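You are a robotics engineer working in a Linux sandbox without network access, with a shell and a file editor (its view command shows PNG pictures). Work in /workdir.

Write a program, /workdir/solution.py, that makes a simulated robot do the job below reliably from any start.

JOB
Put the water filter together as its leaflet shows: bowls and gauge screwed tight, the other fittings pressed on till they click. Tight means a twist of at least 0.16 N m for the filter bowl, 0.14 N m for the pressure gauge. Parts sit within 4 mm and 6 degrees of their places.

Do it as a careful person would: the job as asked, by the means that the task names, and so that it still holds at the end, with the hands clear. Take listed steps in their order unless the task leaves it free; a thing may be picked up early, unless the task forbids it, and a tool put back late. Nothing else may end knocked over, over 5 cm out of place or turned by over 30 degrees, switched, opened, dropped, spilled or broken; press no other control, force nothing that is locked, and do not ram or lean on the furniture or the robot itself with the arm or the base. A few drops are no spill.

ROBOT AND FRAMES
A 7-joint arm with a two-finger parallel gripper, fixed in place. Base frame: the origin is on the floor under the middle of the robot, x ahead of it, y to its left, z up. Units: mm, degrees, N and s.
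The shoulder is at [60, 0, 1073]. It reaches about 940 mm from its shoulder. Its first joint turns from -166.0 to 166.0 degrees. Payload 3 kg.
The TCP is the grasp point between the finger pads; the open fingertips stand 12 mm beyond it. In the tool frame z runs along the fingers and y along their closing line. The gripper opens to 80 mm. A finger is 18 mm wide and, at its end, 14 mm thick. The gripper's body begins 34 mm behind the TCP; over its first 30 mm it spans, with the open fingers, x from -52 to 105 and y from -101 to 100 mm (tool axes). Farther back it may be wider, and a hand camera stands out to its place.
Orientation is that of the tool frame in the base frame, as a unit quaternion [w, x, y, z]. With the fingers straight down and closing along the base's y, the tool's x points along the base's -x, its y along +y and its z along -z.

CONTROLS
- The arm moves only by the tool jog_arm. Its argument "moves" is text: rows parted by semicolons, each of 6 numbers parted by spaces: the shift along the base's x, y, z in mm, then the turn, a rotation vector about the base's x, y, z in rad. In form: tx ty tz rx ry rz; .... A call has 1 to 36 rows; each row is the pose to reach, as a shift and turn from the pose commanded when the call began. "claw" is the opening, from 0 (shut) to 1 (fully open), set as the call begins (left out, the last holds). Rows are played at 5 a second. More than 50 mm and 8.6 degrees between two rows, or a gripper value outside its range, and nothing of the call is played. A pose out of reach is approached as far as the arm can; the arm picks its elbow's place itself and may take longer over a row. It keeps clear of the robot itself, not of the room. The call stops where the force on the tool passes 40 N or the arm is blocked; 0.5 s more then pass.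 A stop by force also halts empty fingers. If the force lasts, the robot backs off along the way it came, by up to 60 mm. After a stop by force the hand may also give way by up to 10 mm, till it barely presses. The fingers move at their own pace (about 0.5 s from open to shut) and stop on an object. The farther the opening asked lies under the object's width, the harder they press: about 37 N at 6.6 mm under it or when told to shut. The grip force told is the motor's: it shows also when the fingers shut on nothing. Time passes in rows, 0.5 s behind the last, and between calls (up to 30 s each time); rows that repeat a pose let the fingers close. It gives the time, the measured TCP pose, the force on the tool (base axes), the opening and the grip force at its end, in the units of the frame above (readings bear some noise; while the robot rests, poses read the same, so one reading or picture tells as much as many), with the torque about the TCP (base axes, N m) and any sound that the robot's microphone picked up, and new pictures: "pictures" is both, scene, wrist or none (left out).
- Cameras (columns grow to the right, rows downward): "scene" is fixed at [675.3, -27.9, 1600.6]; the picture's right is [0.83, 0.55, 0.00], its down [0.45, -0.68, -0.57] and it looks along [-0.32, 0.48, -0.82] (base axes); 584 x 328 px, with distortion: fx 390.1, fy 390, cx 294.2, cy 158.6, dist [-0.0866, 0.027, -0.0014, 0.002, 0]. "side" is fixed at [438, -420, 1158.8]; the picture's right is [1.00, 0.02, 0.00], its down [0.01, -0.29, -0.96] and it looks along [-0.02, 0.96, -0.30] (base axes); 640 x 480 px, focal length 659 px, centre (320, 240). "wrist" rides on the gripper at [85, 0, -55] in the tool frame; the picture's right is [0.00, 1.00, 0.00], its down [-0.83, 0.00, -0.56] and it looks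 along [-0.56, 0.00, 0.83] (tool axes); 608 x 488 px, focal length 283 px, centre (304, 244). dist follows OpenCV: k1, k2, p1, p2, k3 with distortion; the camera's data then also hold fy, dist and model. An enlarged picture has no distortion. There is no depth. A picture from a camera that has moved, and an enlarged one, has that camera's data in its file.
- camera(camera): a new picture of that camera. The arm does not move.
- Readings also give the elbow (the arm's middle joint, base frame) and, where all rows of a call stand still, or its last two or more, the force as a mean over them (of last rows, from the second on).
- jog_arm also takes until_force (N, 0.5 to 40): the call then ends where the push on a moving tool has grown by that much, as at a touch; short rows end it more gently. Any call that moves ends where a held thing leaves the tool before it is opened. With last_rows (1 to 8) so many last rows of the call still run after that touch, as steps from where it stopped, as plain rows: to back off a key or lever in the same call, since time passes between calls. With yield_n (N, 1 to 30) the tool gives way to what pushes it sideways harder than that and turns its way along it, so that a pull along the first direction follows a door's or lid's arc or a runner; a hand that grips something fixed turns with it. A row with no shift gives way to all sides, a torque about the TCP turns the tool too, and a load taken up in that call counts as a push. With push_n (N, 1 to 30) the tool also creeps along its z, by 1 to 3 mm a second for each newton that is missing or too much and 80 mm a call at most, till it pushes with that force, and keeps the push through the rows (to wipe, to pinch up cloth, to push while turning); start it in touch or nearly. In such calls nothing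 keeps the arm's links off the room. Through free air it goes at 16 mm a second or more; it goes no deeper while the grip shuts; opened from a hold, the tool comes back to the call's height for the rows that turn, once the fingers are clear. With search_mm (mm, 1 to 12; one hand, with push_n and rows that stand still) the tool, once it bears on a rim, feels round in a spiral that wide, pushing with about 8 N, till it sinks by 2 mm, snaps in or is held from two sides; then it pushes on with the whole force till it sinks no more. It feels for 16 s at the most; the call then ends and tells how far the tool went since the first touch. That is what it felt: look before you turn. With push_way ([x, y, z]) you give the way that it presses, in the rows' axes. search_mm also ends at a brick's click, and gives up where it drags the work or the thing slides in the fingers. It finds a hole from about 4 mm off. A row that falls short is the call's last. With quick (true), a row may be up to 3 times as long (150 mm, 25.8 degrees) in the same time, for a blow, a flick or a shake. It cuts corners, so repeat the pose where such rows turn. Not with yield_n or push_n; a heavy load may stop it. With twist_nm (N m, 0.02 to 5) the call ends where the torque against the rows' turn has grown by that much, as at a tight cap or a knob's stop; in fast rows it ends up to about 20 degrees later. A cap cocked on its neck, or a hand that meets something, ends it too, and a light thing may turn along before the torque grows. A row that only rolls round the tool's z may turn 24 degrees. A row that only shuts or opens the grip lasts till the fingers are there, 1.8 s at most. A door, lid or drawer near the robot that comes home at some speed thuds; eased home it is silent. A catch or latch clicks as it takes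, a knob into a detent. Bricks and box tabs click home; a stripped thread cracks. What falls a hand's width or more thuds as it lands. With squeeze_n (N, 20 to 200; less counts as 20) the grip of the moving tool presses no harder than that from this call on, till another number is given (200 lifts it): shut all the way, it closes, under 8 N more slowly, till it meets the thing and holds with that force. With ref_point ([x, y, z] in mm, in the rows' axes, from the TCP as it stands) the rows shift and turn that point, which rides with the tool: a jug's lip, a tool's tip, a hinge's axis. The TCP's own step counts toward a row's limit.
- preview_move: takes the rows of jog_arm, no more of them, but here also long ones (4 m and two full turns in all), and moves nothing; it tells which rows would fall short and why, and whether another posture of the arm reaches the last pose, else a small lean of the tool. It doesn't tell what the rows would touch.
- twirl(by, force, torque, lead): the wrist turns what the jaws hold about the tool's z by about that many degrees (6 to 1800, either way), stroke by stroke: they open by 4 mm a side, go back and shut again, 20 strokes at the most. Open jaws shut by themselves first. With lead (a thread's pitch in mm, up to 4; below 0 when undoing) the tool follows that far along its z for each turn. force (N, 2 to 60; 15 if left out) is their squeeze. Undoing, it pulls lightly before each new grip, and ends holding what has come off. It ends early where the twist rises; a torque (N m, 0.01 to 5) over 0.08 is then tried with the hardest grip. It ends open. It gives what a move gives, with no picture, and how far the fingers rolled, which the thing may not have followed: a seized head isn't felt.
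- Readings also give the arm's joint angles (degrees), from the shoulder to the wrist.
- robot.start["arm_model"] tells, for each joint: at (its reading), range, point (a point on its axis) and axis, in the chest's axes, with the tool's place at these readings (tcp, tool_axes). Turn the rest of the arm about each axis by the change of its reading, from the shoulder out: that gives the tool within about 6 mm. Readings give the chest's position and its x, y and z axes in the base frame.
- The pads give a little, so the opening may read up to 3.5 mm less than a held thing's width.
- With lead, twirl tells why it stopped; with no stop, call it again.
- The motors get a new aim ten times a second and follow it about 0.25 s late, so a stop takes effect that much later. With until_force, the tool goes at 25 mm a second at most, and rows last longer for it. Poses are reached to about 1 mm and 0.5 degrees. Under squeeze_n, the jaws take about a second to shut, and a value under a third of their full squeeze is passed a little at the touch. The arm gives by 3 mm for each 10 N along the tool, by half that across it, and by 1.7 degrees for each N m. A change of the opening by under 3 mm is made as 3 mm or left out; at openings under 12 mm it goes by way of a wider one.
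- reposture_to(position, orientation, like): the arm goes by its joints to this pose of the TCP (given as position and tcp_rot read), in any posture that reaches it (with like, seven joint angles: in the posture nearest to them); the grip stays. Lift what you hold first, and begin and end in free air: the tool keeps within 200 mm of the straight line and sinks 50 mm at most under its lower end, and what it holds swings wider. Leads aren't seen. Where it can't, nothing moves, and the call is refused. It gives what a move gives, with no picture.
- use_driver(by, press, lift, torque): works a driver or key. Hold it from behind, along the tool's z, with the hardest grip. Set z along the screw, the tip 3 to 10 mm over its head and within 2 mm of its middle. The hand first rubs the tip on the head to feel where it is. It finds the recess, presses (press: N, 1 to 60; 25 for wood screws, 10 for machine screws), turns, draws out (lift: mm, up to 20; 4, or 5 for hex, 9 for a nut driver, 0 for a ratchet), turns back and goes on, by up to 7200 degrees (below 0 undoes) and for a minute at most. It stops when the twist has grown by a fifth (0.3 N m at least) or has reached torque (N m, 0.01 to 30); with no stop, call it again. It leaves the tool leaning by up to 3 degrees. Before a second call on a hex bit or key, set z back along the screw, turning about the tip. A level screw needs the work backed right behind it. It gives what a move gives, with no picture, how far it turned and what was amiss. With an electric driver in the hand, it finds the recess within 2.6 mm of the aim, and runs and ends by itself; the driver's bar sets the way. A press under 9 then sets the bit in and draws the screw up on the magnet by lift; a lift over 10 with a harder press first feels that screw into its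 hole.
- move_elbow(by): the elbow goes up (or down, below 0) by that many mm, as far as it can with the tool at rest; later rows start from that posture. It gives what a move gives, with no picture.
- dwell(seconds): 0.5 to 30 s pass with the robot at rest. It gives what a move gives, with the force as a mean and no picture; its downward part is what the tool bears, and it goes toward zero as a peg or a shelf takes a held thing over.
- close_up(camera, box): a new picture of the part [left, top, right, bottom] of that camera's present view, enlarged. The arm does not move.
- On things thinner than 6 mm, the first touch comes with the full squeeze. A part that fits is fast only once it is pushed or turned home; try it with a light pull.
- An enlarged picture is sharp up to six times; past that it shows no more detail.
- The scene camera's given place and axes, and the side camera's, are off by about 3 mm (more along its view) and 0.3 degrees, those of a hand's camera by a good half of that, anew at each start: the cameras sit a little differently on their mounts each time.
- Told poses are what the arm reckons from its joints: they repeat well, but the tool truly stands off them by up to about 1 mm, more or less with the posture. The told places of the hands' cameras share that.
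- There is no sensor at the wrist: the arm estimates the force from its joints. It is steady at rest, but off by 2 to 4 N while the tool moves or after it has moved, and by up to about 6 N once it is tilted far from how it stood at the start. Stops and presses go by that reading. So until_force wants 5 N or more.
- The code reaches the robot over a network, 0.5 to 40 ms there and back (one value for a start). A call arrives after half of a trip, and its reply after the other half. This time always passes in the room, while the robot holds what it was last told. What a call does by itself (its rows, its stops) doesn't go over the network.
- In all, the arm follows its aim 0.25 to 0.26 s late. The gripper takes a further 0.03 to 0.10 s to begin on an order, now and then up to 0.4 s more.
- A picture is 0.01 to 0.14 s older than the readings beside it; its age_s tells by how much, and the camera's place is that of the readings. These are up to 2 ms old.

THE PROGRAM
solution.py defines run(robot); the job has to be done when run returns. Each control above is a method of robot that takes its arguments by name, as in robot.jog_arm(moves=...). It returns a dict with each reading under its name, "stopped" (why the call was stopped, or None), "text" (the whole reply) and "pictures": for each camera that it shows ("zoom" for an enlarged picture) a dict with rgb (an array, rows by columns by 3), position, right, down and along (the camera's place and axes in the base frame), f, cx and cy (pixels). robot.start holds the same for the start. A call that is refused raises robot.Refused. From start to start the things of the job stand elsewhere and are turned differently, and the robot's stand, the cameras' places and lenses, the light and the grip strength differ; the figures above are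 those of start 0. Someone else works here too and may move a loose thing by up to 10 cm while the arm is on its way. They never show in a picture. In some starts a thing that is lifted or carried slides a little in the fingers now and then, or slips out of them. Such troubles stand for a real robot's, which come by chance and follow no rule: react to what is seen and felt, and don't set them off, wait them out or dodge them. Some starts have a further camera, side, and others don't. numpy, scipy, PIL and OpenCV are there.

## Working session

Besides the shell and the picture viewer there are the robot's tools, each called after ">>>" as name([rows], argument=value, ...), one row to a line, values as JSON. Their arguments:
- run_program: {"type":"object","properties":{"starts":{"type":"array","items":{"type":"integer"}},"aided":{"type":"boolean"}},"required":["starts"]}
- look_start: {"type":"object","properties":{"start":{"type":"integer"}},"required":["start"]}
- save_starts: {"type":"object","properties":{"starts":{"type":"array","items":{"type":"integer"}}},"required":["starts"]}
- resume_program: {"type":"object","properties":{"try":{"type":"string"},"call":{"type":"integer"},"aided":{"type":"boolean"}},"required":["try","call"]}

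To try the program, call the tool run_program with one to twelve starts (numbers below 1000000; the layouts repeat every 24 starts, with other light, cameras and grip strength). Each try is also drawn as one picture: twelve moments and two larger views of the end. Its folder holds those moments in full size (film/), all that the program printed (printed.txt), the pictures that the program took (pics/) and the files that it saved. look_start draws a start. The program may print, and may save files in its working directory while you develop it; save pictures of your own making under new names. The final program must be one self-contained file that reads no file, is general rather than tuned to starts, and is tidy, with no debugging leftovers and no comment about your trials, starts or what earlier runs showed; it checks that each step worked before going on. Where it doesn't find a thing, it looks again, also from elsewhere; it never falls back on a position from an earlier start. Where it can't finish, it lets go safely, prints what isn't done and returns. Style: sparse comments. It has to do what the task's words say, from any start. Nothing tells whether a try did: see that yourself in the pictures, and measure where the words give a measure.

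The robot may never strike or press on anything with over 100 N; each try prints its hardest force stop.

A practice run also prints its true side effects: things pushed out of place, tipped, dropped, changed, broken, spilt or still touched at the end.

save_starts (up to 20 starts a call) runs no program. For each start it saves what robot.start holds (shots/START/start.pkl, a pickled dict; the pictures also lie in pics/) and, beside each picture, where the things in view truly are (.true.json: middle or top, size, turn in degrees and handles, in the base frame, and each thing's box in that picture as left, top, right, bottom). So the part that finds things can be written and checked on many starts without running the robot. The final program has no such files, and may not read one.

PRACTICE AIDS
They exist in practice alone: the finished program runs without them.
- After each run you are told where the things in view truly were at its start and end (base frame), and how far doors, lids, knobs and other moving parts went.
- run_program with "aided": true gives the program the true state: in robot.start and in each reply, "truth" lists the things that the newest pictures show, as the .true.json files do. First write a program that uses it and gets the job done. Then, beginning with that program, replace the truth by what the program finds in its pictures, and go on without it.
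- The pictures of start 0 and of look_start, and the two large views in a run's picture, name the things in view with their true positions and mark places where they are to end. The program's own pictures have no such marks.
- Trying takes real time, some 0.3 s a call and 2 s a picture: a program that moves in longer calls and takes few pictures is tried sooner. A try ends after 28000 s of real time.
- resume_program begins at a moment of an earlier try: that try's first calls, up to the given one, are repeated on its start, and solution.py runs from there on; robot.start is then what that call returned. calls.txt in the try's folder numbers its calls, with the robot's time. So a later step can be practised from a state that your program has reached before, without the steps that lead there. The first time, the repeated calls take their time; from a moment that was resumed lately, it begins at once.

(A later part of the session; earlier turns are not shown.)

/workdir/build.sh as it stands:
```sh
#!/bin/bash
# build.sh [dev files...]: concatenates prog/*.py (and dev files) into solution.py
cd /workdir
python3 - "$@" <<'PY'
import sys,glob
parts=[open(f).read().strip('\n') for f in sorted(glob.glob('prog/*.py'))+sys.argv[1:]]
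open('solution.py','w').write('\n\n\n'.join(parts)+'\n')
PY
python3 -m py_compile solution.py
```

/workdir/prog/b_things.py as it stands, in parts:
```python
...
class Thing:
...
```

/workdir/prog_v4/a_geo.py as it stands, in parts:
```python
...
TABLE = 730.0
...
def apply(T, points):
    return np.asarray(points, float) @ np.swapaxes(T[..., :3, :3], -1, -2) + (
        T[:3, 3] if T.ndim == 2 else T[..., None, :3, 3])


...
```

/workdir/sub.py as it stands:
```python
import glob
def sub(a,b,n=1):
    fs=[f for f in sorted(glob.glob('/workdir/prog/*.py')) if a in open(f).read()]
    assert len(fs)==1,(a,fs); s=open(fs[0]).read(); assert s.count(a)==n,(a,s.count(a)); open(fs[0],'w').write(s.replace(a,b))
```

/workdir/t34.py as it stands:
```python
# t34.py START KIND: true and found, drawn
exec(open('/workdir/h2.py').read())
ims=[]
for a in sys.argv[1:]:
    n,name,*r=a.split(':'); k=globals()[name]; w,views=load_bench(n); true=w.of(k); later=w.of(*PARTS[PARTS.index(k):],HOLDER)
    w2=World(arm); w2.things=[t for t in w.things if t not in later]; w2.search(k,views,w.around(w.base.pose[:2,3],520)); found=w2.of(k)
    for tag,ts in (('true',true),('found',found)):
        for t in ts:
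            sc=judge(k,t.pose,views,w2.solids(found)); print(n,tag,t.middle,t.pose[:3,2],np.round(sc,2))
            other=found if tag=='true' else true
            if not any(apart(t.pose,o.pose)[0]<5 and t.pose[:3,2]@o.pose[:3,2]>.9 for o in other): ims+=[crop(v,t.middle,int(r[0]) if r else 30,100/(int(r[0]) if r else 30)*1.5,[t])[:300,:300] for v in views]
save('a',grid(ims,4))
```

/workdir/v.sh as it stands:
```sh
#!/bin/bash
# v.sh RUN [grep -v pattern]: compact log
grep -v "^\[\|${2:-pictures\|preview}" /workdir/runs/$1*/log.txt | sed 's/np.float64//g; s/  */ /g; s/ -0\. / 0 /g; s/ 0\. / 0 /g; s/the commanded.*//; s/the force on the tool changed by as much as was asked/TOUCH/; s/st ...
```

>>> resume_program(try="044_start234", call=538, aided=true)

```text
start 234: the program ran to its end; ended at 1195 s after 26 calls; force stops 0; side effects: none; picture: runs/047_start234/film.png
truly, at the start (base frame, mm): filter base middle [495.0, 502.0, 770.0], turned -45.0 degrees; cartridge seal middle [557.0, 609.0, 736.0], turned -170.0 degrees; sediment cartridge middle [319.0, 459.0, 777.0], turned -3.0 degrees; cartridge seal middle [366.0, 685.0, 736.0], turned 32.0 degrees; carbon cartridge middle [669.0, 504.0, 777.0], turned 167.0 degrees; cartridge seal middle [301.0, 653.0, 736.0], turned 93.0 degrees; ceramic cartridge middle [258.0, 499.0, 777.0], turned -56.0 degrees; filter bowl middle [743.0, 415.0, 758.0], turned -12.0 degrees; filter bowl middle [651.0, 357.0, 758.0], turned -46.0 degrees; filter bowl middle [579.0, 283.0, 758.0], turned -40.0 degrees; inlet elbow middle [220.0, 557.0, 740.0], turned 54.0 degrees; pressure gauge middle [373.0, 411.0, 744.0], turned 38.0 degrees; drain cap middle [273.0, 698.0, 740.0], turned 25.0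 degrees; tap knob middle [243.0, 425.0, 742.0], turned 140.0 degrees; filter spout middle [487.0, 234.0, 815.0], turned -27.0 degrees; jar lid middle [173.0, 683.0, 738.0], turned 45.0 degrees
truly, at the end (base frame, mm): filter base middle [494.0, 498.0, 770.0], turned -46.0 degrees; cartridge seal middle [454.0, 577.0, 784.0], turned -53.0 degrees; sediment cartridge middle [454.0, 577.0, 837.0], turned -168.0 degrees; carbon cartridge middle [512.0, 516.0, 837.0], turned 165.0 degrees; cartridge seal middle [512.0, 516.0, 784.0], turned 92.0 degrees; ceramic cartridge middle [571.0, 455.0, 837.0], turned -12.0 degrees; filter bowl middle [571.0, 454.0, 828.0], turned -38.0 degrees; filter bowl middle [513.0, 516.0, 828.0], turned -16.0 degrees; filter bowl middle [454.0, 577.0, 828.0], turned -1.0 degrees; inlet elbow middle [387.0, 549.0, 778.0], turned -45.0 degrees; pressure gauge middle [427.0, 506.0, 776.0], turned -38.0 degrees; drain cap middle [463.0, 469.0, 772.0], turned -66.0 degrees; tap knob middle [499.0, 431.0, 774.0], turned -25.0 degrees; filter spout middle [555.0, 372.0, 836.0], turned -47.0 degrees; spout holder middle [484.0, 236.0, 743.0], turned -27.0 degrees
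The filter is put together.
```

```bash
cd /workdir && ./v.sh 047_start234 | tail -22; cat tmp/bench_out.txt | tail -2
```

```text
 #546 n13 {uf: 8} p[464.9 246.3 869.4] F[-0.9 0.1 0.6] w20.1 g0 q[64 10 -31 142 11 29 -130] 
 #547 n4 {claw: 0 squeeze_n: 60} p[464.9 246.2 869.6] F[-1.1 -0.2 1.1] w9.5 g46 q[64 10 -31 142 11 30 -130] 
deliver spout seat
 #549 n8 {} p[538.4 391.5 924.6] F[-0.8 -2.0 -1.0] w9.5 g46 q[66 25 -29 111 16 48 -105] 
 base None score 0.35 share 0.14 moved [0. 0 0.] 0.0 err [1.8 0.5 0 ] tilt 0.0/0 yaw -46.4/-46.0
 in hand: err [ 1.6 -0.2 -0.2] tilt 0.3/1 yaw -46.2/-47.0
 #551 n12 {uf: 6} p[540.1 391.4 893.8] F[-0.4 -1.0 -0.7] w9.5 g46 q[66 28 -28 111 19 46 -106] 
 #552 n1 {claw: 0.3} p[540.2 391.4 893.8] F[-0.5 -1.0 0.0] w24.5 g0 q[66 28 -28 111 19 46 -106] 
 #553 n6 {} p[552.9 378.9 906.9] F[-0.8 0.5 -1.5] w24.5 g0 q[64 27 -29 110 18 47 -108] 
 #554 n4 {claw: 0 squeeze_n: 60} p[552.9 379.0 906.7] F[-0.6 0.5 -1.6] w8.8 g46 q[64 27 -29 110 18 47 -108] 
 #555 n8 {push_n: 10} p[553.2 379.1 905.6] F[-1.8 -1.2 10.6] w8.8 g46 q[64 27 -29 110 18 46 -108] 
 #556 n8 {push_n: 17} p[554.0 378.6 904.3] F[-1.9 -3.0 16.6] w8.8 g46 q[64 28 -28 110 18 46 -108] heard: snap
 #557 n5 {push_n: 2} p[552.6 378.0 904.7] F[-2.2 -1.4 2.0] w8.8 g46 q[64 27 -28 111 18 46 -108] 
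 #558 n1 {claw: 0.26} p[552.7 378.5 903.3] F[0.9 -0.1 0.4] w20.1 g0 q[64 28 -28 111 18 46 -108] 
 #559 n3 {} p[552.2 379.0 963.3] F[0.6 -1.7 -0.5] w20.1 g0 q[65 22 -30 109 14 53 -105] 
 base True score 0.71 share 0.29 moved [-2.9 1.1 0 ] 0.3 err [-1.1 1.6 0 ] tilt 0.0/0 yaw -46.1/-46.0
 fit seat spout score 0.51>0.50 share 0.43 by [ 0 -0.3 0 ] [ 0 0.1 -0.8] err [-0.2 1.5 -1. ] tilt 0.1/0 yaw -46.9/-47.0
 #561 n1 {claw: 0.38} p[552.5 378.9 963.3] F[0.8 -1.6 -0.1] w29.9 g0 q[65 22 -30 109 14 53 -105] 
 #562 n3 {} p[552.5 378.6 1023.0] F[-1.4 -1.0 -2.0] w29.9 g0 q[65 17 -30 106 10 60 -102] 
 #563 n2 {} p[552.5 378.2 1060.4] F[0.3 -2.1 -1.5] w29.9 g0 q[65 15 -30 103 8 64 -101] 
 #564 n1 {position: [552.2 379.00000000000006 1110.0] like: [37.58261480479621 11.457179595601795 0.0 97.79203212569145 0.02031411082647919 
PRINT The filter is put together.
CAP 4.5s miss ['80'] | true 80:0.67 50:0.69 56:0.82 85:0.85 med 0.93 | false 209:0.39 54:0.32 222:0.29 79:0.22 med 0.01
KNOB 3.3s miss [] | true 88:0.68 93:0.77 63:0.85 222:0.87 med 0.94 | false 227:0.11 95:0.09 93:0.07 72:0.05 med 0.00
```

```bash
cd /workdir && export OMP_NUM_THREADS=1; rm -f tmp/a.png; python3 t34.py 80:CAP; python3 t34.py 218:GAUGE 2>&1 | head -3; rm -f tmp/a.png; python3 t34.py 80:CAP >/dev/null
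```

```text
80 true [172.7 413.  739.9] [0. 0. 1.] [  0.8 156.    0.9]
80 found [173.2 413.9 739.9] [0. 0. 1.] [  0.8 156.9   0.9]
218 true [525.  -33.6 744.1] [ 0. -0.  1.] [  0.6 135.3   0.6]
218 found [ 973.  -176.8  745. ] [-0.7  0.7  0. ] [  0.5 201.1   1. ]Traceback (most recent call last):
  File "/workdir/t34.py", line 12, in <module>
    save('a',grid(ims,4))
             ~~~~^^^^^^^
  File "<string>", line 67, in grid
    return _nx.concatenate(arrs, 0, dtype=dtype, casting=casting)
           ~~~~~~~~~~~~~~~^^^^^^^^^^^^^^^^^^^^^^^^^^^^^^^^^^^^^^^
ValueError: need at least one array to concatenate
Traceback (most recent call last):
  File "/workdir/t34.py", line 12, in <module>
    save('a',grid(ims,4))
             ~~~~^^^^^^^
  File "<string>", line 67, in grid
ValueError: need at least one array to concatenate
```

View /workdir/tmp/a.png

```text
The path /workdir/tmp/a.png does not exist. Please provide a valid path.
```

```bash
cd /workdir && export OMP_NUM_THREADS=1; python3 - <<'E'
from sub import sub
sub('''        if score - handicap > least and apply(T, kind.skin)[:, 2].min() > TABLE - 4:
            rated.append(((score - handicap - 0.3) * length, Thing(kind, T)))''','''        if score - handicap > least and apply(T, kind.skin)[:, 2].min() > TABLE - 4:
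            rated.append(((score - handicap - least + 0.05) * length, Thing(kind, T)))''')
E
./build.sh dev/log.py; nohup python3 bench.py GAUGE,BOWL,ELBOW,CERAMIC,CARBON > tmp/bench_out.txt 2>&1 &
```

```text
(no output)
```

>>> run_program(starts=[222,211,208,106,110,113,116,118], aided=true)

```text
start 222: the program ran to its end; ended at 1301 s after 589 calls; force stops 0; side effects: none; picture: runs/048_start222/film.png
truly, at the start (base frame, mm): filter base middle [495.0, 361.0, 770.0], turned -45.0 degrees; cartridge seal middle [349.0, 154.0, 736.0], turned 124.0 degrees; sediment cartridge middle [534.0, 475.0, 777.0], turned -158.0 degrees; cartridge seal middle [431.0, 674.0, 736.0], turned -121.0 degrees; carbon cartridge middle [464.0, 559.0, 777.0], turned -64.0 degrees; cartridge seal middle [286.0, 278.0, 736.0], turned 14.0 degrees; ceramic cartridge middle [299.0, 346.0, 777.0], turned -132.0 degrees; filter bowl middle [679.0, 242.0, 758.0], turned 148.0 degrees; filter bowl middle [392.0, 288.0, 758.0], turned 123.0 degrees; filter bowl middle [644.0, 105.0, 758.0], turned 89.0 degrees; inlet elbow middle [189.0, 416.0, 740.0], turned -66.0 degrees; pressure gauge middle [385.0, 549.0, 744.0], turned 92.0 degrees; drain cap middle [568.0, 202.0, 740.0], turned -176.0 degrees; tap knob middle [366.0, 479.0, 742.0], turned 134.0 degrees; filter spout middle [485.0, 113.0, 815.0], turned -46.0 degrees; jar lid middle [236.0, 605.0, 738.0], turned 45.0 degrees
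truly, at the end (base frame, mm): filter base middle [494.0, 360.0, 770.0], turned -45.0 degrees; cartridge seal middle [512.0, 378.0, 784.0], turned 70.0 degrees; sediment cartridge middle [452.0, 438.0, 837.0], turned -142.0 degrees; cartridge seal middle [452.0, 438.0, 784.0], turned 135.0 degrees; carbon cartridge middle [512.0, 379.0, 837.0], turned -14.0 degrees; cartridge seal middle [573.0, 319.0, 784.0], turned -77.0 degrees; ceramic cartridge middle [572.0, 319.0, 837.0], turned -42.0 degrees; filter bowl middle [452.0, 438.0, 828.0], turned 54.0 degrees; filter bowl middle [573.0, 319.0, 828.0], turned 7.0 degrees; filter bowl middle [512.0, 379.0, 828.0], turned 6.0 degrees; inlet elbow middle [386.0, 408.0, 778.0], turned -44.0 degrees; pressure gauge middle [428.0, 367.0, 776.0], turned -117.0 degrees; drain cap middle [465.0, 330.0, 772.0], turned 97.0 degrees; tap knob middle [502.0, 294.0, 774.0], turned -165.0 degrees; filter spout middle [560.0, 237.0, 836.0], turned -44.0 degrees; spout holder middle [483.0, 116.0, 743.0], turned -46.0 degrees
Looking again: the seal isn't where it was
The filter is put together.

start 211: the program ran to its end; ended at 1184 s after 559 calls; force stops 0; side effects: none; picture: runs/048_start211/film.png
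truly, at the start (base frame, mm): filter base middle [389.0, 608.0, 770.0], turned -45.0 degrees; cartridge seal middle [140.0, 706.0, 736.0], turned 44.0 degrees; sediment cartridge middle [397.0, 790.0, 777.0], turned 20.0 degrees; cartridge seal middle [166.0, 758.0, 736.0], turned 76.0 degrees; carbon cartridge middle [240.0, 769.0, 777.0], turned -61.0 degrees; cartridge seal middle [167.0, 648.0, 736.0], turned 159.0 degrees; ceramic cartridge middle [52.0, 669.0, 777.0], turned -58.0 degrees; filter bowl middle [594.0, 520.0, 758.0], turned -37.0 degrees; filter bowl middle [510.0, 670.0, 758.0], turned 104.0 degrees; filter bowl middle [478.0, 399.0, 796.0], turned 23.0 degrees; inlet elbow middle [325.0, 467.0, 740.0], turned 163.0 degrees; pressure gauge middle [286.0, 515.0, 744.0], turned 49.0 degrees; drain cap middle [223.0, 447.0, 740.0], turned 179.0 degrees; tap knob middle [251.0, 562.0, 742.0], turned 117.0 degrees; filter spout middle [388.0, 311.0, 815.0], turned -36.0 degrees
truly, at the end (base frame, mm): filter base middle [389.0, 607.0, 770.0], turned -44.0 degrees; cartridge seal middle [407.0, 625.0, 784.0], turned -45.0 degrees; sediment cartridge middle [346.0, 685.0, 837.0], turned -70.0 degrees; cartridge seal middle [346.0, 684.0, 784.0], turned -25.0 degrees; carbon cartridge middle [407.0, 626.0, 837.0], turned -30.0 degrees; cartridge seal middle [467.0, 567.0, 784.0], turned -34.0 degrees; ceramic cartridge middle [468.0, 567.0, 837.0], turned -132.0 degrees; filter bowl middle [468.0, 567.0, 828.0], turned 152.0 degrees; filter bowl middle [346.0, 685.0, 828.0], turned -118.0 degrees; filter bowl middle [407.0, 626.0, 828.0], turned 99.0 degrees; inlet elbow middle [280.0, 654.0, 778.0], turned -44.0 degrees; pressure gauge middle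 [322.0, 613.0, 776.0], turned -9.0 degrees; drain cap middle [359.0, 577.0, 772.0], turned 16.0 degrees; tap knob middle [397.0, 541.0, 774.0], turned 164.0 degrees; filter spout middle [455.0, 484.0, 836.0], turned -44.0 degrees; spout holder middle [385.0, 314.0, 743.0], turned -36.0 degrees
The filter is put together.

start 208: the program ran to its end; ended at 1360 s after 620 calls; force stops 0; side effects: none; picture: runs/048_start208/film.png
truly, at the start (base frame, mm): filter base middle [424.0, 573.0, 770.0], turned -45.0 degrees; cartridge seal middle [337.0, 817.0, 736.0], turned -101.0 degrees; sediment cartridge middle [177.0, 685.0, 777.0], turned -98.0 degrees; cartridge seal middle [227.0, 429.0, 736.0], turned -46.0 degrees; carbon cartridge middle [296.0, 695.0, 777.0], turned -61.0 degrees; cartridge seal middle [520.0, 662.0, 736.0], turned 39.0 degrees; ceramic cartridge middle [153.0, 508.0, 777.0], turned -87.0 degrees; filter bowl middle [451.0, 385.0, 758.0], turned -48.0 degrees; filter bowl middle [315.0, 488.0, 758.0], turned -53.0 degrees; filter bowl middle [638.0, 526.0, 758.0], turned 99.0 degrees; inlet elbow middle [158.0, 595.0, 740.0], turned 25.0 degrees; pressure gauge middle [115.0, 642.0, 744.0], turned 170.0 degrees; drain cap middle [354.0, 383.0, 740.0], turned 139.0 degrees; tap knob middle [287.0, 345.0, 742.0], turned -32.0 degrees; filter spout middle [412.0, 275.0, 815.0], turned -51.0 degrees; spout holder middle [410.0, 278.0, 743.0], turned -51.0 degrees
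truly, at the end (base frame, mm): filter base middle [422.0, 568.0, 770.0], turned -43.0 degrees; cartridge seal middle [502.0, 528.0, 784.0], turned 6.0 degrees; sediment cartridge middle [378.0, 645.0, 837.0], turned -50.0 degrees; cartridge seal middle [439.0, 587.0, 784.0], turned -90.0 degrees; carbon cartridge middle [439.0, 587.0, 837.0], turned -149.0 degrees; cartridge seal middle [378.0, 645.0, 784.0], turned 147.0 degrees; ceramic cartridge middle [501.0, 529.0, 837.0], turned -55.0 degrees; filter bowl middle [378.0, 645.0, 828.0], turned -88.0 degrees; filter bowl middle [440.0, 587.0, 828.0], turned 32.0 degrees; filter bowl middle [502.0, 529.0, 828.0], turned -28.0 degrees; inlet elbow middle [312.0, 613.0, 778.0], turned -43.0 degrees; pressure gauge middle [355.0, 573.0, 776.0], turned 21.0 degrees; drain cap middle [393.0, 537.0, 772.0], turned -70.0 degrees; tap knob middle [431.0, 502.0, 774.0], turned 166.0 degrees; filter spout middle [490.0, 446.0, 836.0], turned -43.0 degrees; spout holder middle [410.0, 278.0, 743.0], turned -51.0 degrees
Looking again: the tap knob doesn't click
Looking again: the tap knob doesn't click
The filter is put together.

start 106: the program ran to its end; ended at 1158 s after 489 calls; force stops 1, the hardest at 41 N; side effects: wf sediment on the floor; wf bowl1 on the floor; picture: runs/048_start106/film.png
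truly, at the start (base frame, mm): filter base middle [492.0, 476.0, 770.0], turned 47.0 degrees; cartridge seal middle [322.0, 641.0, 736.0], turned 65.0 degrees; sediment cartridge middle [143.0, 542.0, 777.0], turned -172.0 degrees; cartridge seal middle [480.0, 715.0, 736.0], turned -171.0 degrees; carbon cartridge middle [413.0, 773.0, 777.0], turned 147.0 degrees; cartridge seal middle [504.0, 317.0, 736.0], turned 36.0 degrees; ceramic cartridge middle [337.0, 749.0, 777.0], turned 20.0 degrees; filter bowl middle [758.0, 430.0, 758.0], turned -179.0 degrees; filter bowl middle [637.0, 440.0, 758.0], turned 46.0 degrees; filter bowl middle [613.0, 235.0, 758.0], turned 92.0 degrees; inlet elbow middle [361.0, 579.0, 740.0], turned 180.0 degrees; pressure gauge middle [281.0, 508.0, 744.0], turned -99.0 degrees; drain cap middle [411.0, 223.0, 740.0], turned 115.0 degrees; tap knob middle [663.0, 298.0, 742.0], turned 169.0 degrees; filter spout middle [489.0, 240.0, 815.0], turned -45.0 degrees; spout holder middle [486.0, 242.0, 743.0], turned -45.0 degrees
truly, at the end (base frame, mm): filter base middle [448.0, 451.0, 770.0], turned 40.0 degrees; cartridge seal middle [366.0, 417.0, 784.0], turned 47.0 degrees; sediment cartridge middle [469.0, 193.0, 19.0], turned 161.0 degrees; cartridge seal middle [432.0, 471.0, 784.0], turned -124.0 degrees; carbon cartridge middle [431.0, 471.0, 837.0], turned 147.0 degrees; cartridge seal middle [497.0, 525.0, 784.0], turned -138.0 degrees; ceramic cartridge middle [497.0, 525.0, 837.0], turned 5.0 degrees; filter bowl middle [366.0, 417.0, 828.0], turned -5.0 degrees; filter bowl middle [35.0, 1386.0, 28.0], turned 93.0 degrees; filter bowl middle [432.0, 471.0, 828.0], turned -47.0 degrees; inlet elbow middle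 [361.0, 579.0, 740.0], turned 180.0 degrees; pressure gauge middle [281.0, 508.0, 744.0], turned -99.0 degrees; drain cap middle [411.0, 223.0, 740.0], turned 115.0 degrees; tap knob middle [663.0, 298.0, 742.0], turned 169.0 degrees; filter spout middle [489.0, 240.0, 815.0], turned -45.0 degrees
Looking again: stopped in row 14: the force on the tool passed its limit at 41 N (the readings are from after the stop); the commanded pose is now the measured one
Looking again: the filter bowl wasn't caught
Looking again: the filter bowl wasn't caught
Looking again: no way to fit the filter bowl
Looking again: not to be seen: filter bowl
Looking again: no way to fit the filter bowl
Looking again: no way to fit the filter bowl
Looking again: no way to fit the filter bowl
Looking again: no way to fit the filter bowl
Looking again: no way to fit the filter bowl
Looking again: no way to fit the filter bowl
Looking again: no way to fit the filter bowl
Looking again: no way to fit the filter bowl
Looking again: no way to fit the filter bowl
Not done: filter bowl, pressure gauge, drain cap, tap knob, inlet elbow, spout

start 110: the program ran to its end; ended at 1258 s after 569 calls; force stops 0; side effects: none; picture: runs/048_start110/film.png
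truly, at the start (base frame, mm): filter base middle [690.0, -21.0, 770.0], turned -96.0 degrees; cartridge seal middle [518.0, -29.0, 736.0], turned -159.0 degrees; sediment cartridge middle [816.0, -51.0, 777.0], turned 177.0 degrees; cartridge seal middle [452.0, 38.0, 736.0], turned -32.0 degrees; carbon cartridge middle [814.0, 217.0, 777.0], turned -102.0 degrees; cartridge seal middle [690.0, 204.0, 736.0], turned 108.0 degrees; ceramic cartridge middle [540.0, 119.0, 777.0], turned -141.0 degrees; filter bowl middle [781.0, -267.0, 758.0], turned 22.0 degrees; filter bowl middle [819.0, -118.0, 758.0], turned 125.0 degrees; filter bowl middle [616.0, -215.0, 758.0], turned -5.0 degrees; inlet elbow middle [461.0, 146.0, 740.0], turned 33.0 degrees; pressure gauge middle [489.0, 262.0, 744.0], turned 127.0 degrees; drain cap middle [825.0, 21.0, 740.0], turned -136.0 degrees; tap knob middle [514.0, 23.0, 742.0], turned 11.0 degrees; filter spout middle [485.0, -169.0, 815.0], turned -88.0 degrees; jar lid middle [605.0, 361.0, 738.0], turned 0.0 degrees
truly, at the end (base frame, mm): filter base middle [691.0, -22.0, 770.0], turned -96.0 degrees; cartridge seal middle [709.0, -109.0, 784.0], turned -179.0 degrees; sediment cartridge middle [726.0, 59.0, 837.0], turned -37.0 degrees; cartridge seal middle [717.0, -24.0, 784.0], turned 81.0 degrees; carbon cartridge middle [717.0, -25.0, 837.0], turned -138.0 degrees; cartridge seal middle [725.0, 59.0, 784.0], turned 144.0 degrees; ceramic cartridge middle [709.0, -109.0, 837.0], turned 65.0 degrees; filter bowl middle [709.0, -109.0, 828.0], turned -71.0 degrees; filter bowl middle [717.0, -25.0, 828.0], turned -7.0 degrees; filter bowl middle [725.0, 60.0, 828.0], turned -43.0 degrees; inlet elbow middle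 [660.0, 92.0, 778.0], turned -96.0 degrees; pressure gauge middle [654.0, 33.0, 776.0], turned -103.0 degrees; drain cap middle [649.0, -18.0, 772.0], turned -112.0 degrees; tap knob middle [644.0, -70.0, 774.0], turned -114.0 degrees; filter spout middle [636.0, -151.0, 836.0], turned -96.0 degrees; spout holder middle [485.0, -165.0, 743.0], turned -89.0 degrees
The filter is put together.

start 113: the program ran to its end; ended at 1257 s after 579 calls; force stops 0; side effects: none; picture: runs/048_start113/film.png
truly, at the start (base frame, mm): filter base middle [460.0, 467.0, 770.0], turned -45.0 degrees; cartridge seal middle [521.0, 608.0, 736.0], turned -120.0 degrees; sediment cartridge middle [347.0, 354.0, 777.0], turned 174.0 degrees; cartridge seal middle [622.0, 503.0, 736.0], turned 32.0 degrees; carbon cartridge middle [253.0, 572.0, 777.0], turned 149.0 degrees; cartridge seal middle [368.0, 601.0, 736.0], turned 138.0 degrees; ceramic cartridge middle [310.0, 623.0, 777.0], turned 61.0 degrees; filter bowl middle [719.0, 396.0, 758.0], turned 123.0 degrees; filter bowl middle [600.0, 357.0, 758.0], turned 44.0 degrees; filter bowl middle [555.0, 220.0, 758.0], turned -71.0 degrees; inlet elbow middle [418.0, 708.0, 740.0], turned 101.0 degrees; pressure gauge middle [270.0, 481.0, 744.0], turned 76.0 degrees; drain cap middle [422.0, 335.0, 740.0], turned -178.0 degrees; tap knob middle [323.0, 423.0, 742.0], turned -22.0 degrees; filter spout middle [426.0, 210.0, 815.0], turned -33.0 degrees; jar lid middle [137.0, 648.0, 738.0], turned 45.0 degrees
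truly, at the end (base frame, mm): filter base middle [460.0, 467.0, 770.0], turned -44.0 degrees; cartridge seal middle [417.0, 545.0, 784.0], turned 1.0 degrees; sediment cartridge middle [417.0, 545.0, 837.0], turned -155.0 degrees; cartridge seal middle [478.0, 486.0, 784.0], turned 154.0 degrees; carbon cartridge middle [477.0, 486.0, 837.0], turned -15.0 degrees; cartridge seal middle [539.0, 427.0, 784.0], turned 4.0 degrees; ceramic cartridge middle [539.0, 427.0, 837.0], turned -42.0 degrees; filter bowl middle [539.0, 427.0, 828.0], turned -51.0 degrees; filter bowl middle [417.0, 545.0, 828.0], turned 136.0 degrees; filter bowl middle [478.0, 486.0, 828.0], turned 18.0 degrees; inlet elbow middle [351.0, 514.0, 778.0], turned -45.0 degrees; pressure gauge middle [393.0, 473.0, 776.0], turned -133.0 degrees; drain cap middle [431.0, 437.0, 772.0], turned -100.0 degrees; tap knob middle [468.0, 401.0, 774.0], turned 9.0 degrees; filter spout middle [527.0, 344.0, 836.0], turned -44.0 degrees; spout holder middle [423.0, 213.0, 743.0], turned -33.0 degrees
The filter is put together.

start 116: the program ran to its end; ended at 1766 s after 736 calls; force stops 0; side effects: none; picture: runs/048_start116/film.png
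truly, at the start (base frame, mm): filter base middle [460.0, 608.0, 770.0], turned -45.0 degrees; cartridge seal middle [200.0, 522.0, 736.0], turned -62.0 degrees; sediment cartridge middle [148.0, 648.0, 777.0], turned 31.0 degrees; cartridge seal middle [362.0, 748.0, 736.0], turned 95.0 degrees; carbon cartridge middle [335.0, 821.0, 777.0], turned 111.0 degrees; cartridge seal middle [199.0, 703.0, 736.0], turned 107.0 degrees; ceramic cartridge middle [283.0, 707.0, 777.0], turned -47.0 degrees; filter bowl middle [604.0, 663.0, 758.0], turned -69.0 degrees; filter bowl middle [638.0, 465.0, 758.0], turned 125.0 degrees; filter bowl middle [516.0, 384.0, 758.0], turned -46.0 degrees; inlet elbow middle [425.0, 804.0, 740.0], turned -20.0 degrees; pressure gauge middle [284.0, 516.0, 744.0], turned -30.0 degrees; drain cap middle [343.0, 548.0, 740.0], turned -136.0 degrees; tap knob middle [367.0, 471.0, 742.0], turned 100.0 degrees; filter spout middle [427.0, 342.0, 815.0], turned -59.0 degrees; spout holder middle [425.0, 345.0, 743.0], turned -59.0 degrees
truly, at the end (base frame, mm): filter base middle [412.0, 585.0, 770.0], turned -25.0 degrees; cartridge seal middle [346.0, 644.0, 784.0], turned -161.0 degrees; sediment cartridge middle [346.0, 644.0, 837.0], turned -114.0 degrees; cartridge seal middle [500.0, 573.0, 784.0], turned 87.0 degrees; carbon cartridge middle [423.0, 609.0, 837.0], turned 42.0 degrees; cartridge seal middle [423.0, 609.0, 784.0], turned -158.0 degrees; ceramic cartridge middle [500.0, 574.0, 837.0], turned -115.0 degrees; filter bowl middle [500.0, 573.0, 828.0], turned -56.0 degrees; filter bowl middle [346.0, 644.0, 828.0], turned 169.0 degrees; filter bowl middle [423.0, 609.0, 828.0], turned -54.0 degrees; inlet elbow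 middle [425.0, 804.0, 740.0], turned -20.0 degrees; pressure gauge middle [347.0, 569.0, 776.0], turned -70.0 degrees; drain cap middle [395.0, 547.0, 772.0], turned 19.0 degrees; tap knob middle [442.0, 525.0, 774.0], turned 90.0 degrees; filter spout middle [427.0, 342.0, 815.0], turned -59.0 degrees; spout holder middle [425.0, 345.0, 743.0], turned -59.0 degrees
Looking again: stopped in row 5: the held thing left the tool; the commanded pose is now the measured one
Looking again: something is in the way
Looking again: not to be seen: drain cap
Looking again: stopped in row 5: the held thing left the tool; the commanded pose is now the measured one
Looking again: no way to fit the inlet elbow
Looking again: no way to fit the inlet elbow
Looking again: no way to fit the inlet elbow
Looking again: no way to fit the inlet elbow
Looking again: no way to fit the inlet elbow
Looking again: no way to fit the inlet elbow
Looking again: no way to fit the inlet elbow
Looking again: no way to fit the inlet elbow
Looking again: no way to fit the inlet elbow
Looking again: no way to fit the inlet elbow
Looking again: no way to fit the inlet elbow
Not done: inlet elbow, spout

start 118: the program ran to its end; ended at 1390 s after 644 calls; force stops 0; side effects: none; picture: runs/048_start118/film.png
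truly, at the start (base frame, mm): filter base middle [489.0, 558.0, 770.0], turned -40.0 degrees; cartridge seal middle [228.0, 586.0, 736.0], turned -64.0 degrees; sediment cartridge middle [104.0, 656.0, 777.0], turned -98.0 degrees; cartridge seal middle [437.0, 420.0, 736.0], turned -22.0 degrees; carbon cartridge middle [417.0, 783.0, 777.0], turned 120.0 degrees; cartridge seal middle [298.0, 555.0, 736.0], turned -73.0 degrees; ceramic cartridge middle [519.0, 718.0, 777.0], turned 21.0 degrees; filter bowl middle [704.0, 459.0, 758.0], turned -1.0 degrees; filter bowl middle [617.0, 637.0, 758.0], turned 116.0 degrees; filter bowl middle [583.0, 330.0, 758.0], turned 144.0 degrees; inlet elbow middle [306.0, 636.0, 740.0], turned 81.0 degrees; pressure gauge middle [273.0, 753.0, 744.0], turned 130.0 degrees; drain cap middle [433.0, 349.0, 740.0], turned -99.0 degrees; tap knob middle [358.0, 460.0, 742.0], turned -40.0 degrees; filter spout middle [503.0, 270.0, 815.0], turned -35.0 degrees; spout holder middle [500.0, 272.0, 743.0], turned -35.0 degrees
truly, at the end (base frame, mm): filter base middle [469.0, 515.0, 770.0], turned -40.0 degrees; cartridge seal middle [551.0, 482.0, 784.0], turned 107.0 degrees; sediment cartridge middle [420.0, 589.0, 837.0], turned -168.0 degrees; cartridge seal middle [420.0, 589.0, 784.0], turned 118.0 degrees; carbon cartridge middle [485.0, 535.0, 837.0], turned 172.0 degrees; cartridge seal middle [485.0, 535.0, 784.0], turned 164.0 degrees; ceramic cartridge middle [551.0, 482.0, 837.0], turned 67.0 degrees; filter bowl middle [420.0, 590.0, 828.0], turned -50.0 degrees; filter bowl middle [485.0, 536.0, 828.0], turned -1.0 degrees; filter bowl middle [551.0, 481.0, 828.0], turned -49.0 degrees; inlet elbow middle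 [356.0, 554.0, 778.0], turned -39.0 degrees; pressure gauge middle [402.0, 516.0, 776.0], turned 30.0 degrees; drain cap middle [442.0, 483.0, 772.0], turned 10.0 degrees; tap knob middle [482.0, 450.0, 774.0], turned -16.0 degrees; filter spout middle [545.0, 398.0, 836.0], turned -40.0 degrees; spout holder middle [501.0, 272.0, 743.0], turned -35.0 degrees
Looking again: stopped in row 5: the held thing left the tool; the commanded pose is now the measured one
The filter is put together.
```

```bash
cd /workdir && W=170 ./v.sh 048_start106 | grep -n "^take\|TROUBLE\|missing\|refind\|False\|fit seat\|screw" | head -70 | cut -c1-165; cat t30.py
```

```text
8: missing [] leaflets 1
9:take seal at [321.8 638.9 736. ] -> seat cost 0.5 lean 00 grip 0
24: fit seat seal score 0.86>0.87 share 0.84 by [ 0.1 0.9 -1.1] [-0.1 0.1 0 ] err [-0.8 0.1 -1.1] tilt 0.1/0 yaw 46.9/51.0
25:take seal at [479.2 713.2 736. ] -> seat cost 1.9 lean 2222 grip 0
40: fit seat seal score 0.89>0.89 share 0.84 by [-0.3 0.9 -0.8] [-0.3 0 0. ] err [-2.2 0 -0.8] tilt 0.3/0 yaw 47.0/-110.0
41:take seal at [503.3 315. 736. ] -> seat cost 2.2 lean 77 grip 1
57: fit seat seal score 0.67>0.89 share 0.85 by [ 1.3 -0.2 -0.5] [0. 0.1 0 ] err [ 0.6 0.3 -0.5] tilt 0.1/0 yaw 47.1/-131.0
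58:take sediment cartridge at [143.3 539.7 777.5] -> seat cost 0.0 lean 00 grip 0
72: fit seat sediment cartridge score 0.82>0.81 share 0.66 by [ 0.2 -0.3 -1.2] [-0. 0.1 0 ] err [-0.8 -1.2 -0.7] tilt 0.1/0 yaw 47.0/-126.0
73:take carbon cartridge at [412.7 771.5 777.5] -> seat cost 1.3 lean 2222 grip 0
87: fit seat carbon cartridge score 0.72>0.87 share 1.00 by [-0.9 1.9 -1.1] [0.2 0.1 0 ] err [-2. -0.3 -0.6] tilt 0.2/0 yaw 47.0/-121.0
88:take ceramic cartridge at [337. 746.8 777.5] -> seat cost 0.1 lean 77 grip 0
102: fit seat ceramic cartridge score 0.63>0.83 share 1.00 by [ 1. -0.5 -1.3] [-0.1 -0.4 0 ] err [ 1.2 -0.7 -0.8] tilt 0.4/0 yaw 47.1/-22.0
103:take filter bowl at [613.2 233.4 758.5] -> seat cost 4.0 lean 5237 grip 0
118:screw filter bowl
156: screwed 721
158: fit seat filter bowl score 0.63>0.66 share 0.72 by [-0.2 0 -0.8] [-0.2 0.3 0 ] err [-1. -1.1 -0.8] tilt 0.4/0 yaw 46.7/-42.0
159:take filter bowl at [637.6 438.4 758.5] -> table cost 8.2 lean 77 grip 3
176: refind filter bowl True doubts 1 moved [-1.8 -3.8 0 ] 0.2 err [-0. -1.3 0.5] tilt 90.0/90 yaw -30.3/-120.0
177: missing [] leaflets 1
178:take filter bowl at [186. 561.7 758.5] -> seat cost 3.7 lean 5237 grip 0
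193:screw filter bowl
214:TROUBLE row 14: the force on the tool passed its limit at 41 N (the readings are from after the stop); 
221: base False score 0.06 share 0.53 moved [0. 0 0.] 0.0 err [37.7 23.4 0 ] tilt 0.0/0 yaw 47.0/40.0
225: missing [] leaflets 1
226:screw filter bowl
233:TROUBLE the filter bowl wasnt caught
244: missing [] leaflets 1
245:screw filter bowl
252:TROUBLE the filter bowl wasnt caught
263: fit seat filter bowl score 0.07>0.07 share 2.34 by [0.3 0.2 2.1] [-0.2 0.2 0 ] err [-65.5 -55.4 10.1] tilt 0.3/0 yaw 39.8/-47.0
264: missing [filter bowl] leaflets 1
265:take filter bowl at [757.9 428. 758.5] -> seat cost 5.3 lean 4444 grip 1
281:screw filter bowl
327: screwed 726
329: fit seat filter bowl score 0.72>0.74 share 0.59 by [ 0.6 -0.2 -0.6] [-0.1 0.3 0 ] err [ 0.1 -0.6 -0.6] tilt 0.3/0 yaw 39.7/-5.0
330:TROUBLE no way to fit the filter bowl
341:TROUBLE not to be seen: filter bowl
351: fit seat filter bowl score 0.01>0.01 share 2.48 by [ 0 -0.1 0.7] [ 0 0. -0.] err [64.8 52.6 8.7] tilt 0.0/0 yaw 39.6/-47.0
352: missing [] leaflets 1
353:TROUBLE no way to fit the filter bowl
363: refind filter bowl True doubts 1 moved [-2.1 -1.8 0 ] 0.0 err [242.9 131.7 -61.4] tilt 90.0/0 yaw 140.0/-47.0
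364: missing [] leaflets 1
365:TROUBLE no way to fit the filter bowl
375: refind filter bowl False doubts 2 moved [0. 0 0.] 0.0 err [242.9 131.7 -61.4] tilt 90.0/0 yaw 140.0/-47.0
376: fit seat filter bowl score 0.03>0.02 share 2.88 by [-0.1 0.1 2.3] [ 0 -0.3 0 ] err [64. 52.3 10.3] tilt 0.3/0 yaw 39.7/-47.0
377: missing [filter bowl] leaflets 1
378:TROUBLE no way to fit the filter bowl
388: fit seat filter bowl score 0.01>0.01 share 2.30 by [-0.2 0.3 -0.4] [-0.1 -0.2 0 ] err [64. 52.6 7.6] tilt 0.2/0 yaw 39.8/-47.0
389: missing [] leaflets 1
390:TROUBLE no way to fit the filter bowl
400: refind filter bowl True doubts 1 moved [ 12.1 -4.7 -13.5] 0.2 err [253.2 135. -69.5] tilt 90.0/0 yaw -46.4/-47.0
401: missing [] leaflets 1
402:TROUBLE no way to fit the filter bowl
412: refind filter bowl True doubts 2 moved [-15.7 14.7 0 ] 0.3 err [237.2 149.4 -69.5] tilt 90.0/0 yaw -106.1/-47.0
413: missing [] leaflets 1
414:TROUBLE no way to fit the filter bowl
424: refind filter bowl True doubts 3 moved [ 1.2 -0.1 0 ] 0.3 err [238.7 149.5 -69.5] tilt 90.0/0 yaw 177.3/-47.0
425: missing [] leaflets 1
426:TROUBLE no way to fit the filter bowl
436: refind filter bowl False doubts 4 moved [0. 0 0.] 0.0 err [238.7 149.5 -69.5] tilt 90.0/0 yaw 177.3/-47.0
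437: fit seat filter bowl score 0.01>0.02 share 2.19 by [-0.2 -0.3 2.9] [ 0.3 -0.2 0 ] err [64.5 52. 10.9] tilt 0.3/0 yaw 39.8/-47.0
438: missing [filter bowl] leaflets 1
439:TROUBLE no way to fit the filter bowl
449: fit seat filter bowl score 0.01>0.01 share 2.89 by [ 0.1 -0.2 2.3] [0.1 0.1 0 ] err [65.1 52.6 10.3] tilt 0.2/0 yaw 39.6/-47.0
450: missing [] leaflets 1
451:TROUBLE no way to fit the filter bowl
# truth track of things through a run: t30.py RUN name,name
exec(open('/workdir/h2.py').read())
last={}
for c in looks(sys.argv[1]):
    for t in L(rundir(sys.argv[1])+f'/look{c:04d}.pkl')['truth'] or []:
        if any(n in t['name'] for n in sys.argv[2].split(',')):
            s=(*t['centre'],t['yaw'],t['tilt'])
            if t['name'] not in last or np.abs(np.subtract(s,last[t['name']])).max()>3: print(c,t['name'],s); last[t['name']]=s
```

View /workdir/runs/048_start106/film.png

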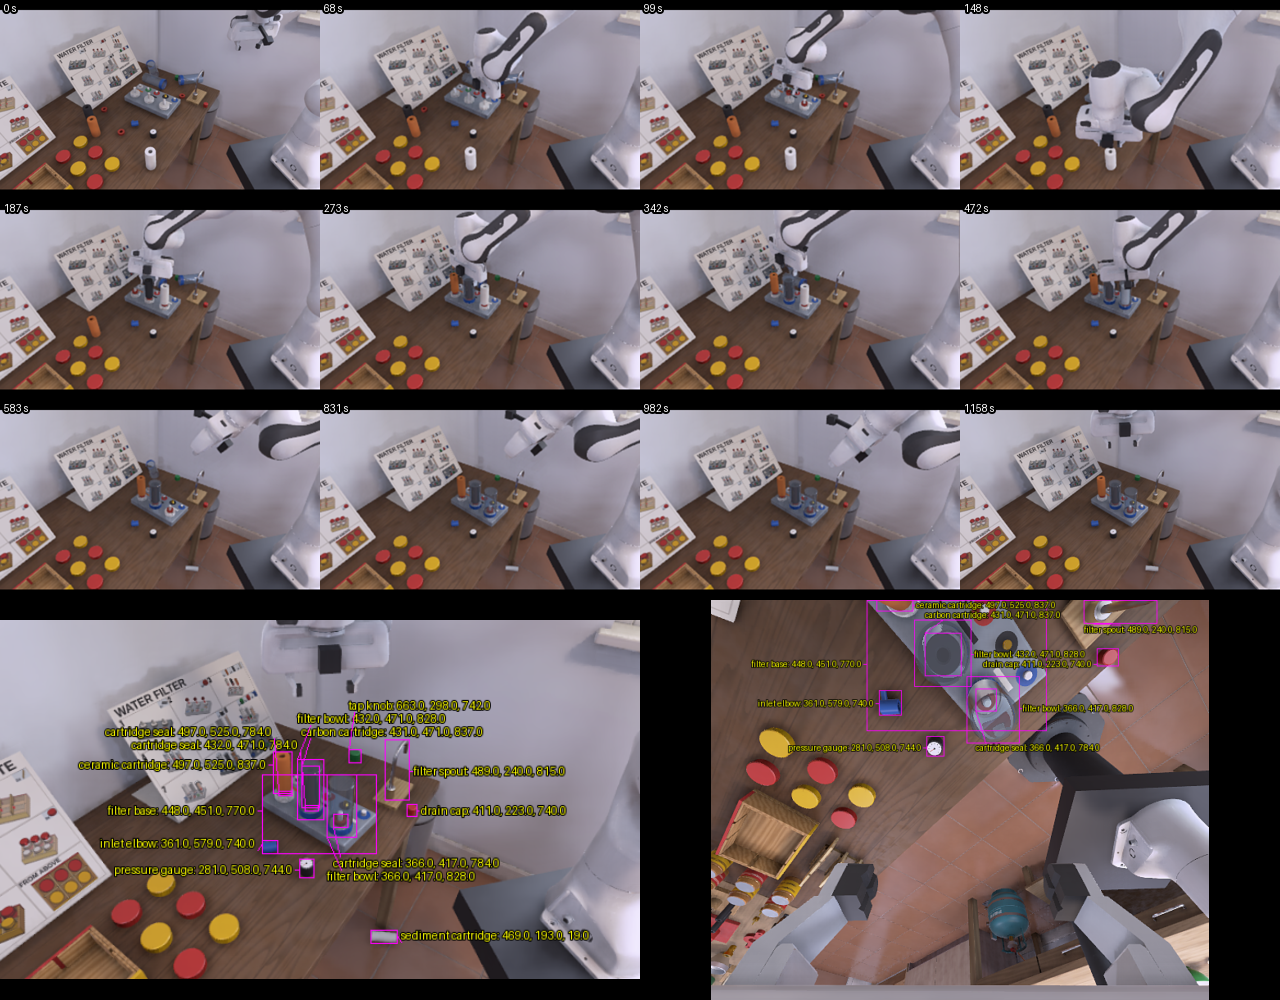

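```bash
cd /workdir && awk '/^take filter bowl at \[186/{p=1} /TROUBLE the filter bowl wasn/{p=0} p' runs/048_start106/log.txt | grep -v "^\[" | sed 's/np.float64//g; s/  */ /g; s/the commanded.*//; s/the force on the tool changed by as much as was asked/TOUCH/; s/stopped in //' | tr -d "'," | cut -c1-190 | head -48
```

```text
take filter bowl at [186. 561.7 758.5] -> seat cost 3.7 lean 5237 grip 0
 #174 t398.9 n1 {claw: 0.84} p[363.0 362.9 1099.0] F[1.6 0.0 -2.0] Tz0.13 w67.5 g0 q[46 -27 4 153 -19 22 -148] 
 #176 t402.3 n14 {} p[138.3 589.9 829.6] F[1.2 -1.1 -1.3] Tz0.27 w67.5 g0 q[82 48 17 89 -51 89 -29] 
 #177 t403.2 n2 {pictures: wrist} p[137.9 589.5 829.1] F[0.7 -1.0 -1.4] Tz0.33 w67.5 g0 q[81 48 17 89 -51 89 -30] 
 follow filter bowl True score 0.47 share 0.85 moved [-0.7 1.4 -0. ] 0.3 err [-0.6 0.4 0.5] tilt 90.0/90 yaw 153.5/-120.0
 #178 t406.9 n15 {until_force: 8} p[137.5 591.5 759.8] F[1.6 0.2 -2.2] Tz-0.05 w67.5 g0 q[83 56 16 85 -53 86 -27] 
 #179 t408.8 n4 {claw: 0 squeeze_n: 60} p[137.5 591.5 759.8] F[1.4 0.2 -2.4] Tz-0.04 w55.5 g50 q[83 56 16 85 -53 86 -27] 
deliver filter bowl seat
 #181 t414.0 n23 {} p[413.9 430.2 1029.3] F[-0.6 -1.0 -1.8] Tz-0.1 w55.5 g50 q[14 24 33 97 13 89 -137] 
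 #182 t414.9 n2 {pictures: wrist} p[414.0 430.1 1029.0] F[-0.4 -1.2 -2.1] Tz-0.15 w55.5 g50 q[14 24 33 97 13 90 -137] 
 follow filter base None score 0.67 share 0.01 moved [0. 0. 0.] 0.0 err [-0.1 -1.6 0. ] tilt 0.0/0 yaw 46.7/47.0
 #183 t420.5 n24 {until_force: 8} p[413.3 430.1 908.9] F[-0.5 -0.7 -1.1] Tz-0.08 w55.5 g49 q[17 33 30 102 10 76 -140] 
 #184 t421.4 n2 {pictures: wrist} p[413.3 430.1 909.2] F[-0.5 -0.5 -1.1] Tz-0.07 w55.5 g50 q[17 32 30 102 10 76 -140] 
 follow filter base None score 0.35 share 0.05 moved [0. 0. 0.] 0.0 err [-0.1 -1.6 0. ] tilt 0.0/0 yaw 46.7/47.0
 in hand: err [ 1.1 -0.9 1.6] tilt 0.1/0 yaw -178.4/-5.0
 #185 t423.6 n7 {until_force: 6} p[414.3 430.1 893.7] F[0.5 -0.3 0.4] Tz0.01 w55.5 g50 q[17 34 29 102 10 75 -140] row 7: TOUCH; 
 #186 t424.5 n1 {claw: 0.84} p[413.4 430.2 893.6] F[0.5 -0.6 0.1] Tz-0.04 w66.6 g0 q[17 34 29 103 10 75 -140] 
 #187 t425.7 n3 {} p[413.5 430.0 954.0] F[-1.1 -1.7 -0.2] Tz-0.23 w66.6 g0 q[16 29 31 101 11 81 -139] 
screw filter bowl
 #188 t427.3 n1 {claw: 0.84} p[413.4 430.1 953.8] F[-1.2 -1.5 -0.3] Tz-0.22 w66.6 g0 q[16 29 31 101 11 81 -139] 
 #190 t430.9 n15 {} p[411.9 430.8 952.3] F[0.3 0.3 -1.1] Tz-0.04 w66.6 g0 q[32 11 19 124 -5 46 -45] 
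 #191 t431.8 n2 {pictures: wrist} p[411.8 430.7 952.2] F[0.3 0.2 -1.0] Tz-0.05 w66.6 g0 q[32 11 19 124 -5 46 -45] 
 follow filter base True score 0.77 share 0.43 moved [-2.2 -0. -0. ] 0.4 err [-1.3 -0.6 0. ] tilt 0.0/0 yaw 47.0/47.0
 #192 t435.4 n13 {until_force: 8} p[409.8 430.4 892.2] F[1.8 0.6 -1.4] Tz0.06 w66.6 g0 q[33 17 18 126 -8 38 -43] 
 #193 t437.5 n4 {claw: 0 squeeze_n: 25} p[411.1 430.5 892.4] F[4.1 0.5 -1.5] Tz0.0 w55.5 g25 q[33 17 18 126 -9 38 -42] 
 #194 t440.9 n14 {twist_nm: 0.45} p[411.9 429.7 891.3] F[6.0 1.0 0.0] Tz0.19 w55.5 g25 q[47 16 4 126 -2 38 58] 
 #195 t442.0 n1 {claw: 0.84} p[411.2 430.9 890.9] F[0.6 3.7 -1.9] Tz0.14 w66.3 g0 q[47 17 4 126 -3 38 58] 
 #196 t445.5 n15 {} p[408.1 429.3 892.1] F[-5.1 -4.9 2.4] Tz-0.12 w66.0 g0 q[32 17 19 127 -10 37 -41] 
 #197 t447.4 n4 {claw: 0 squeeze_n: 25} p[411.0 429.7 892.5] F[1.7 -1.0 0.4] Tz-0.05 w55.5 g24 q[31 17 20 126 -10 37 -42] 
 #198 t450.8 n14 {twist_nm: 0.45} p[411.9 428.9 891.3] F[-2.6 -6.9 7.1] Tz-0.03 w55.5 g24 q[46 17 5 126 -3 38 58] 
 #199 t452.1 n1 {claw: 0.84} p[411.6 429.6 891.1] F[0.7 1.8 -1.9] Tz0.08 w66.3 g0 q[46 17 5 126 -3 38 58] 
 #200 t455.4 n14 {} p[409.4 428.1 892.1] F[-14.7 -14.5 11.4] Tz-0.04 w65.1 g0 q[30 17 21 127 -10 37 -42] 
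 #201 t457.1 n4 {claw: 0 squeeze_n: 25} p[412.4 429.6 892.2] F[-4.7 -6.5 8.3] Tz0.04 w55.5 g24 q[30 17 21 126 -10 38 -42] 
 #202 t460.5 n14 {twist_nm: 0.45} p[413.7 428.6 891.2] F[-4.9 -13.9 16.6] Tz0.0 w55.5 g24 q[45 17 5 126 -3 38 58] 
 #203 t462.2 n1 {claw: 0.84} p[413.4 429.4 891.3] F[1.2 2.8 -1.8] Tz0.04 w66.3 g0 q[45 17 5 126 -3 38 58] 
 #204 t465.6 n14 {} p[412.1 431.6 892.3] F[-11.9 -10.6 16.4] Tz-0.09 w65.4 g0 q[29 18 22 126 -11 38 -41] 
 #205 t467.3 n4 {claw: 0 squeeze_n: 25} p[415.2 432.5 892.4] F[-3.4 -6.6 13.8] Tz-0.11 w55.5 g24 q[28 18 22 125 -11 38 -41] 
 #206 t470.6 n14 {twist_nm: 0.45} p[416.3 431.3 891.1] F[5.6 -0.9 21.6] Tz-0.03 w55.5 g24 q[44 17 6 125 -4 38 58] 
 #207 t471.9 n1 {claw: 0.84} p[416.2 432.2 890.9] F[1.9 3.5 -2.0] Tz0.0 w66.3 g0 q[45 17 6 125 -4 38 58] 
 #208 t475.3 n14 {} p[409.6 428.0 891.6] F[-2.5 -4.2 1.5] Tz-0.02 w66.3 g0 q[29 17 22 127 -12 36 -34] row 14: the force on the tool passed its limit at 41 N (the readings are from after the 
TROUBLE row 14: the force on the tool passed its limit at 41 N (the readings are from after the stop); 
 #209 t476.4 n3 {} p[409.7 428.0 891.8] F[-4.1 -3.7 2.7] Tz-0.01 w66.0 g0 q[29 17 22 127 -12 37 -34] 
 #210 t477.8 n1 {claw: 0.95} p[408.0 427.7 891.8] F[-2.8 -1.3 0.3] Tz0.06 w75.3 g0 q[29 17 22 127 -12 37 -34] 
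 #211 t480.1 n9 {} p[410.8 428.9 1059.5] F[0.1 -0.5 -1.3] Tz0.0 w75.6 g0 q[26 2 25 119 -1 59 -42] heard: thud thud thud
 #212 t481.5 n1 {position: [410.7999999999999 428.8999999999999 1110.0] like: [50.71053731253475 -0.5161422395053467 0.0 113.33061057444071 -0.02317598264804174 67.11434904167515 -60.0283158
survey
 #214 t485.6 n17 {} p[377.7 405.1 1097.5] F[1.0 -0.7 -0.3] Tz0.17 w75.6 g0 q[37 -19 15 147 -15 20 -150] 
 #215 t486.5 n2 {pictures: wrist} p[377.3 405.0 1097.5] F[0.8 -0.9 -0.5] Tz0.16 w75.6 g0 q[38 -19 15 147 -15 19 -150] 
```

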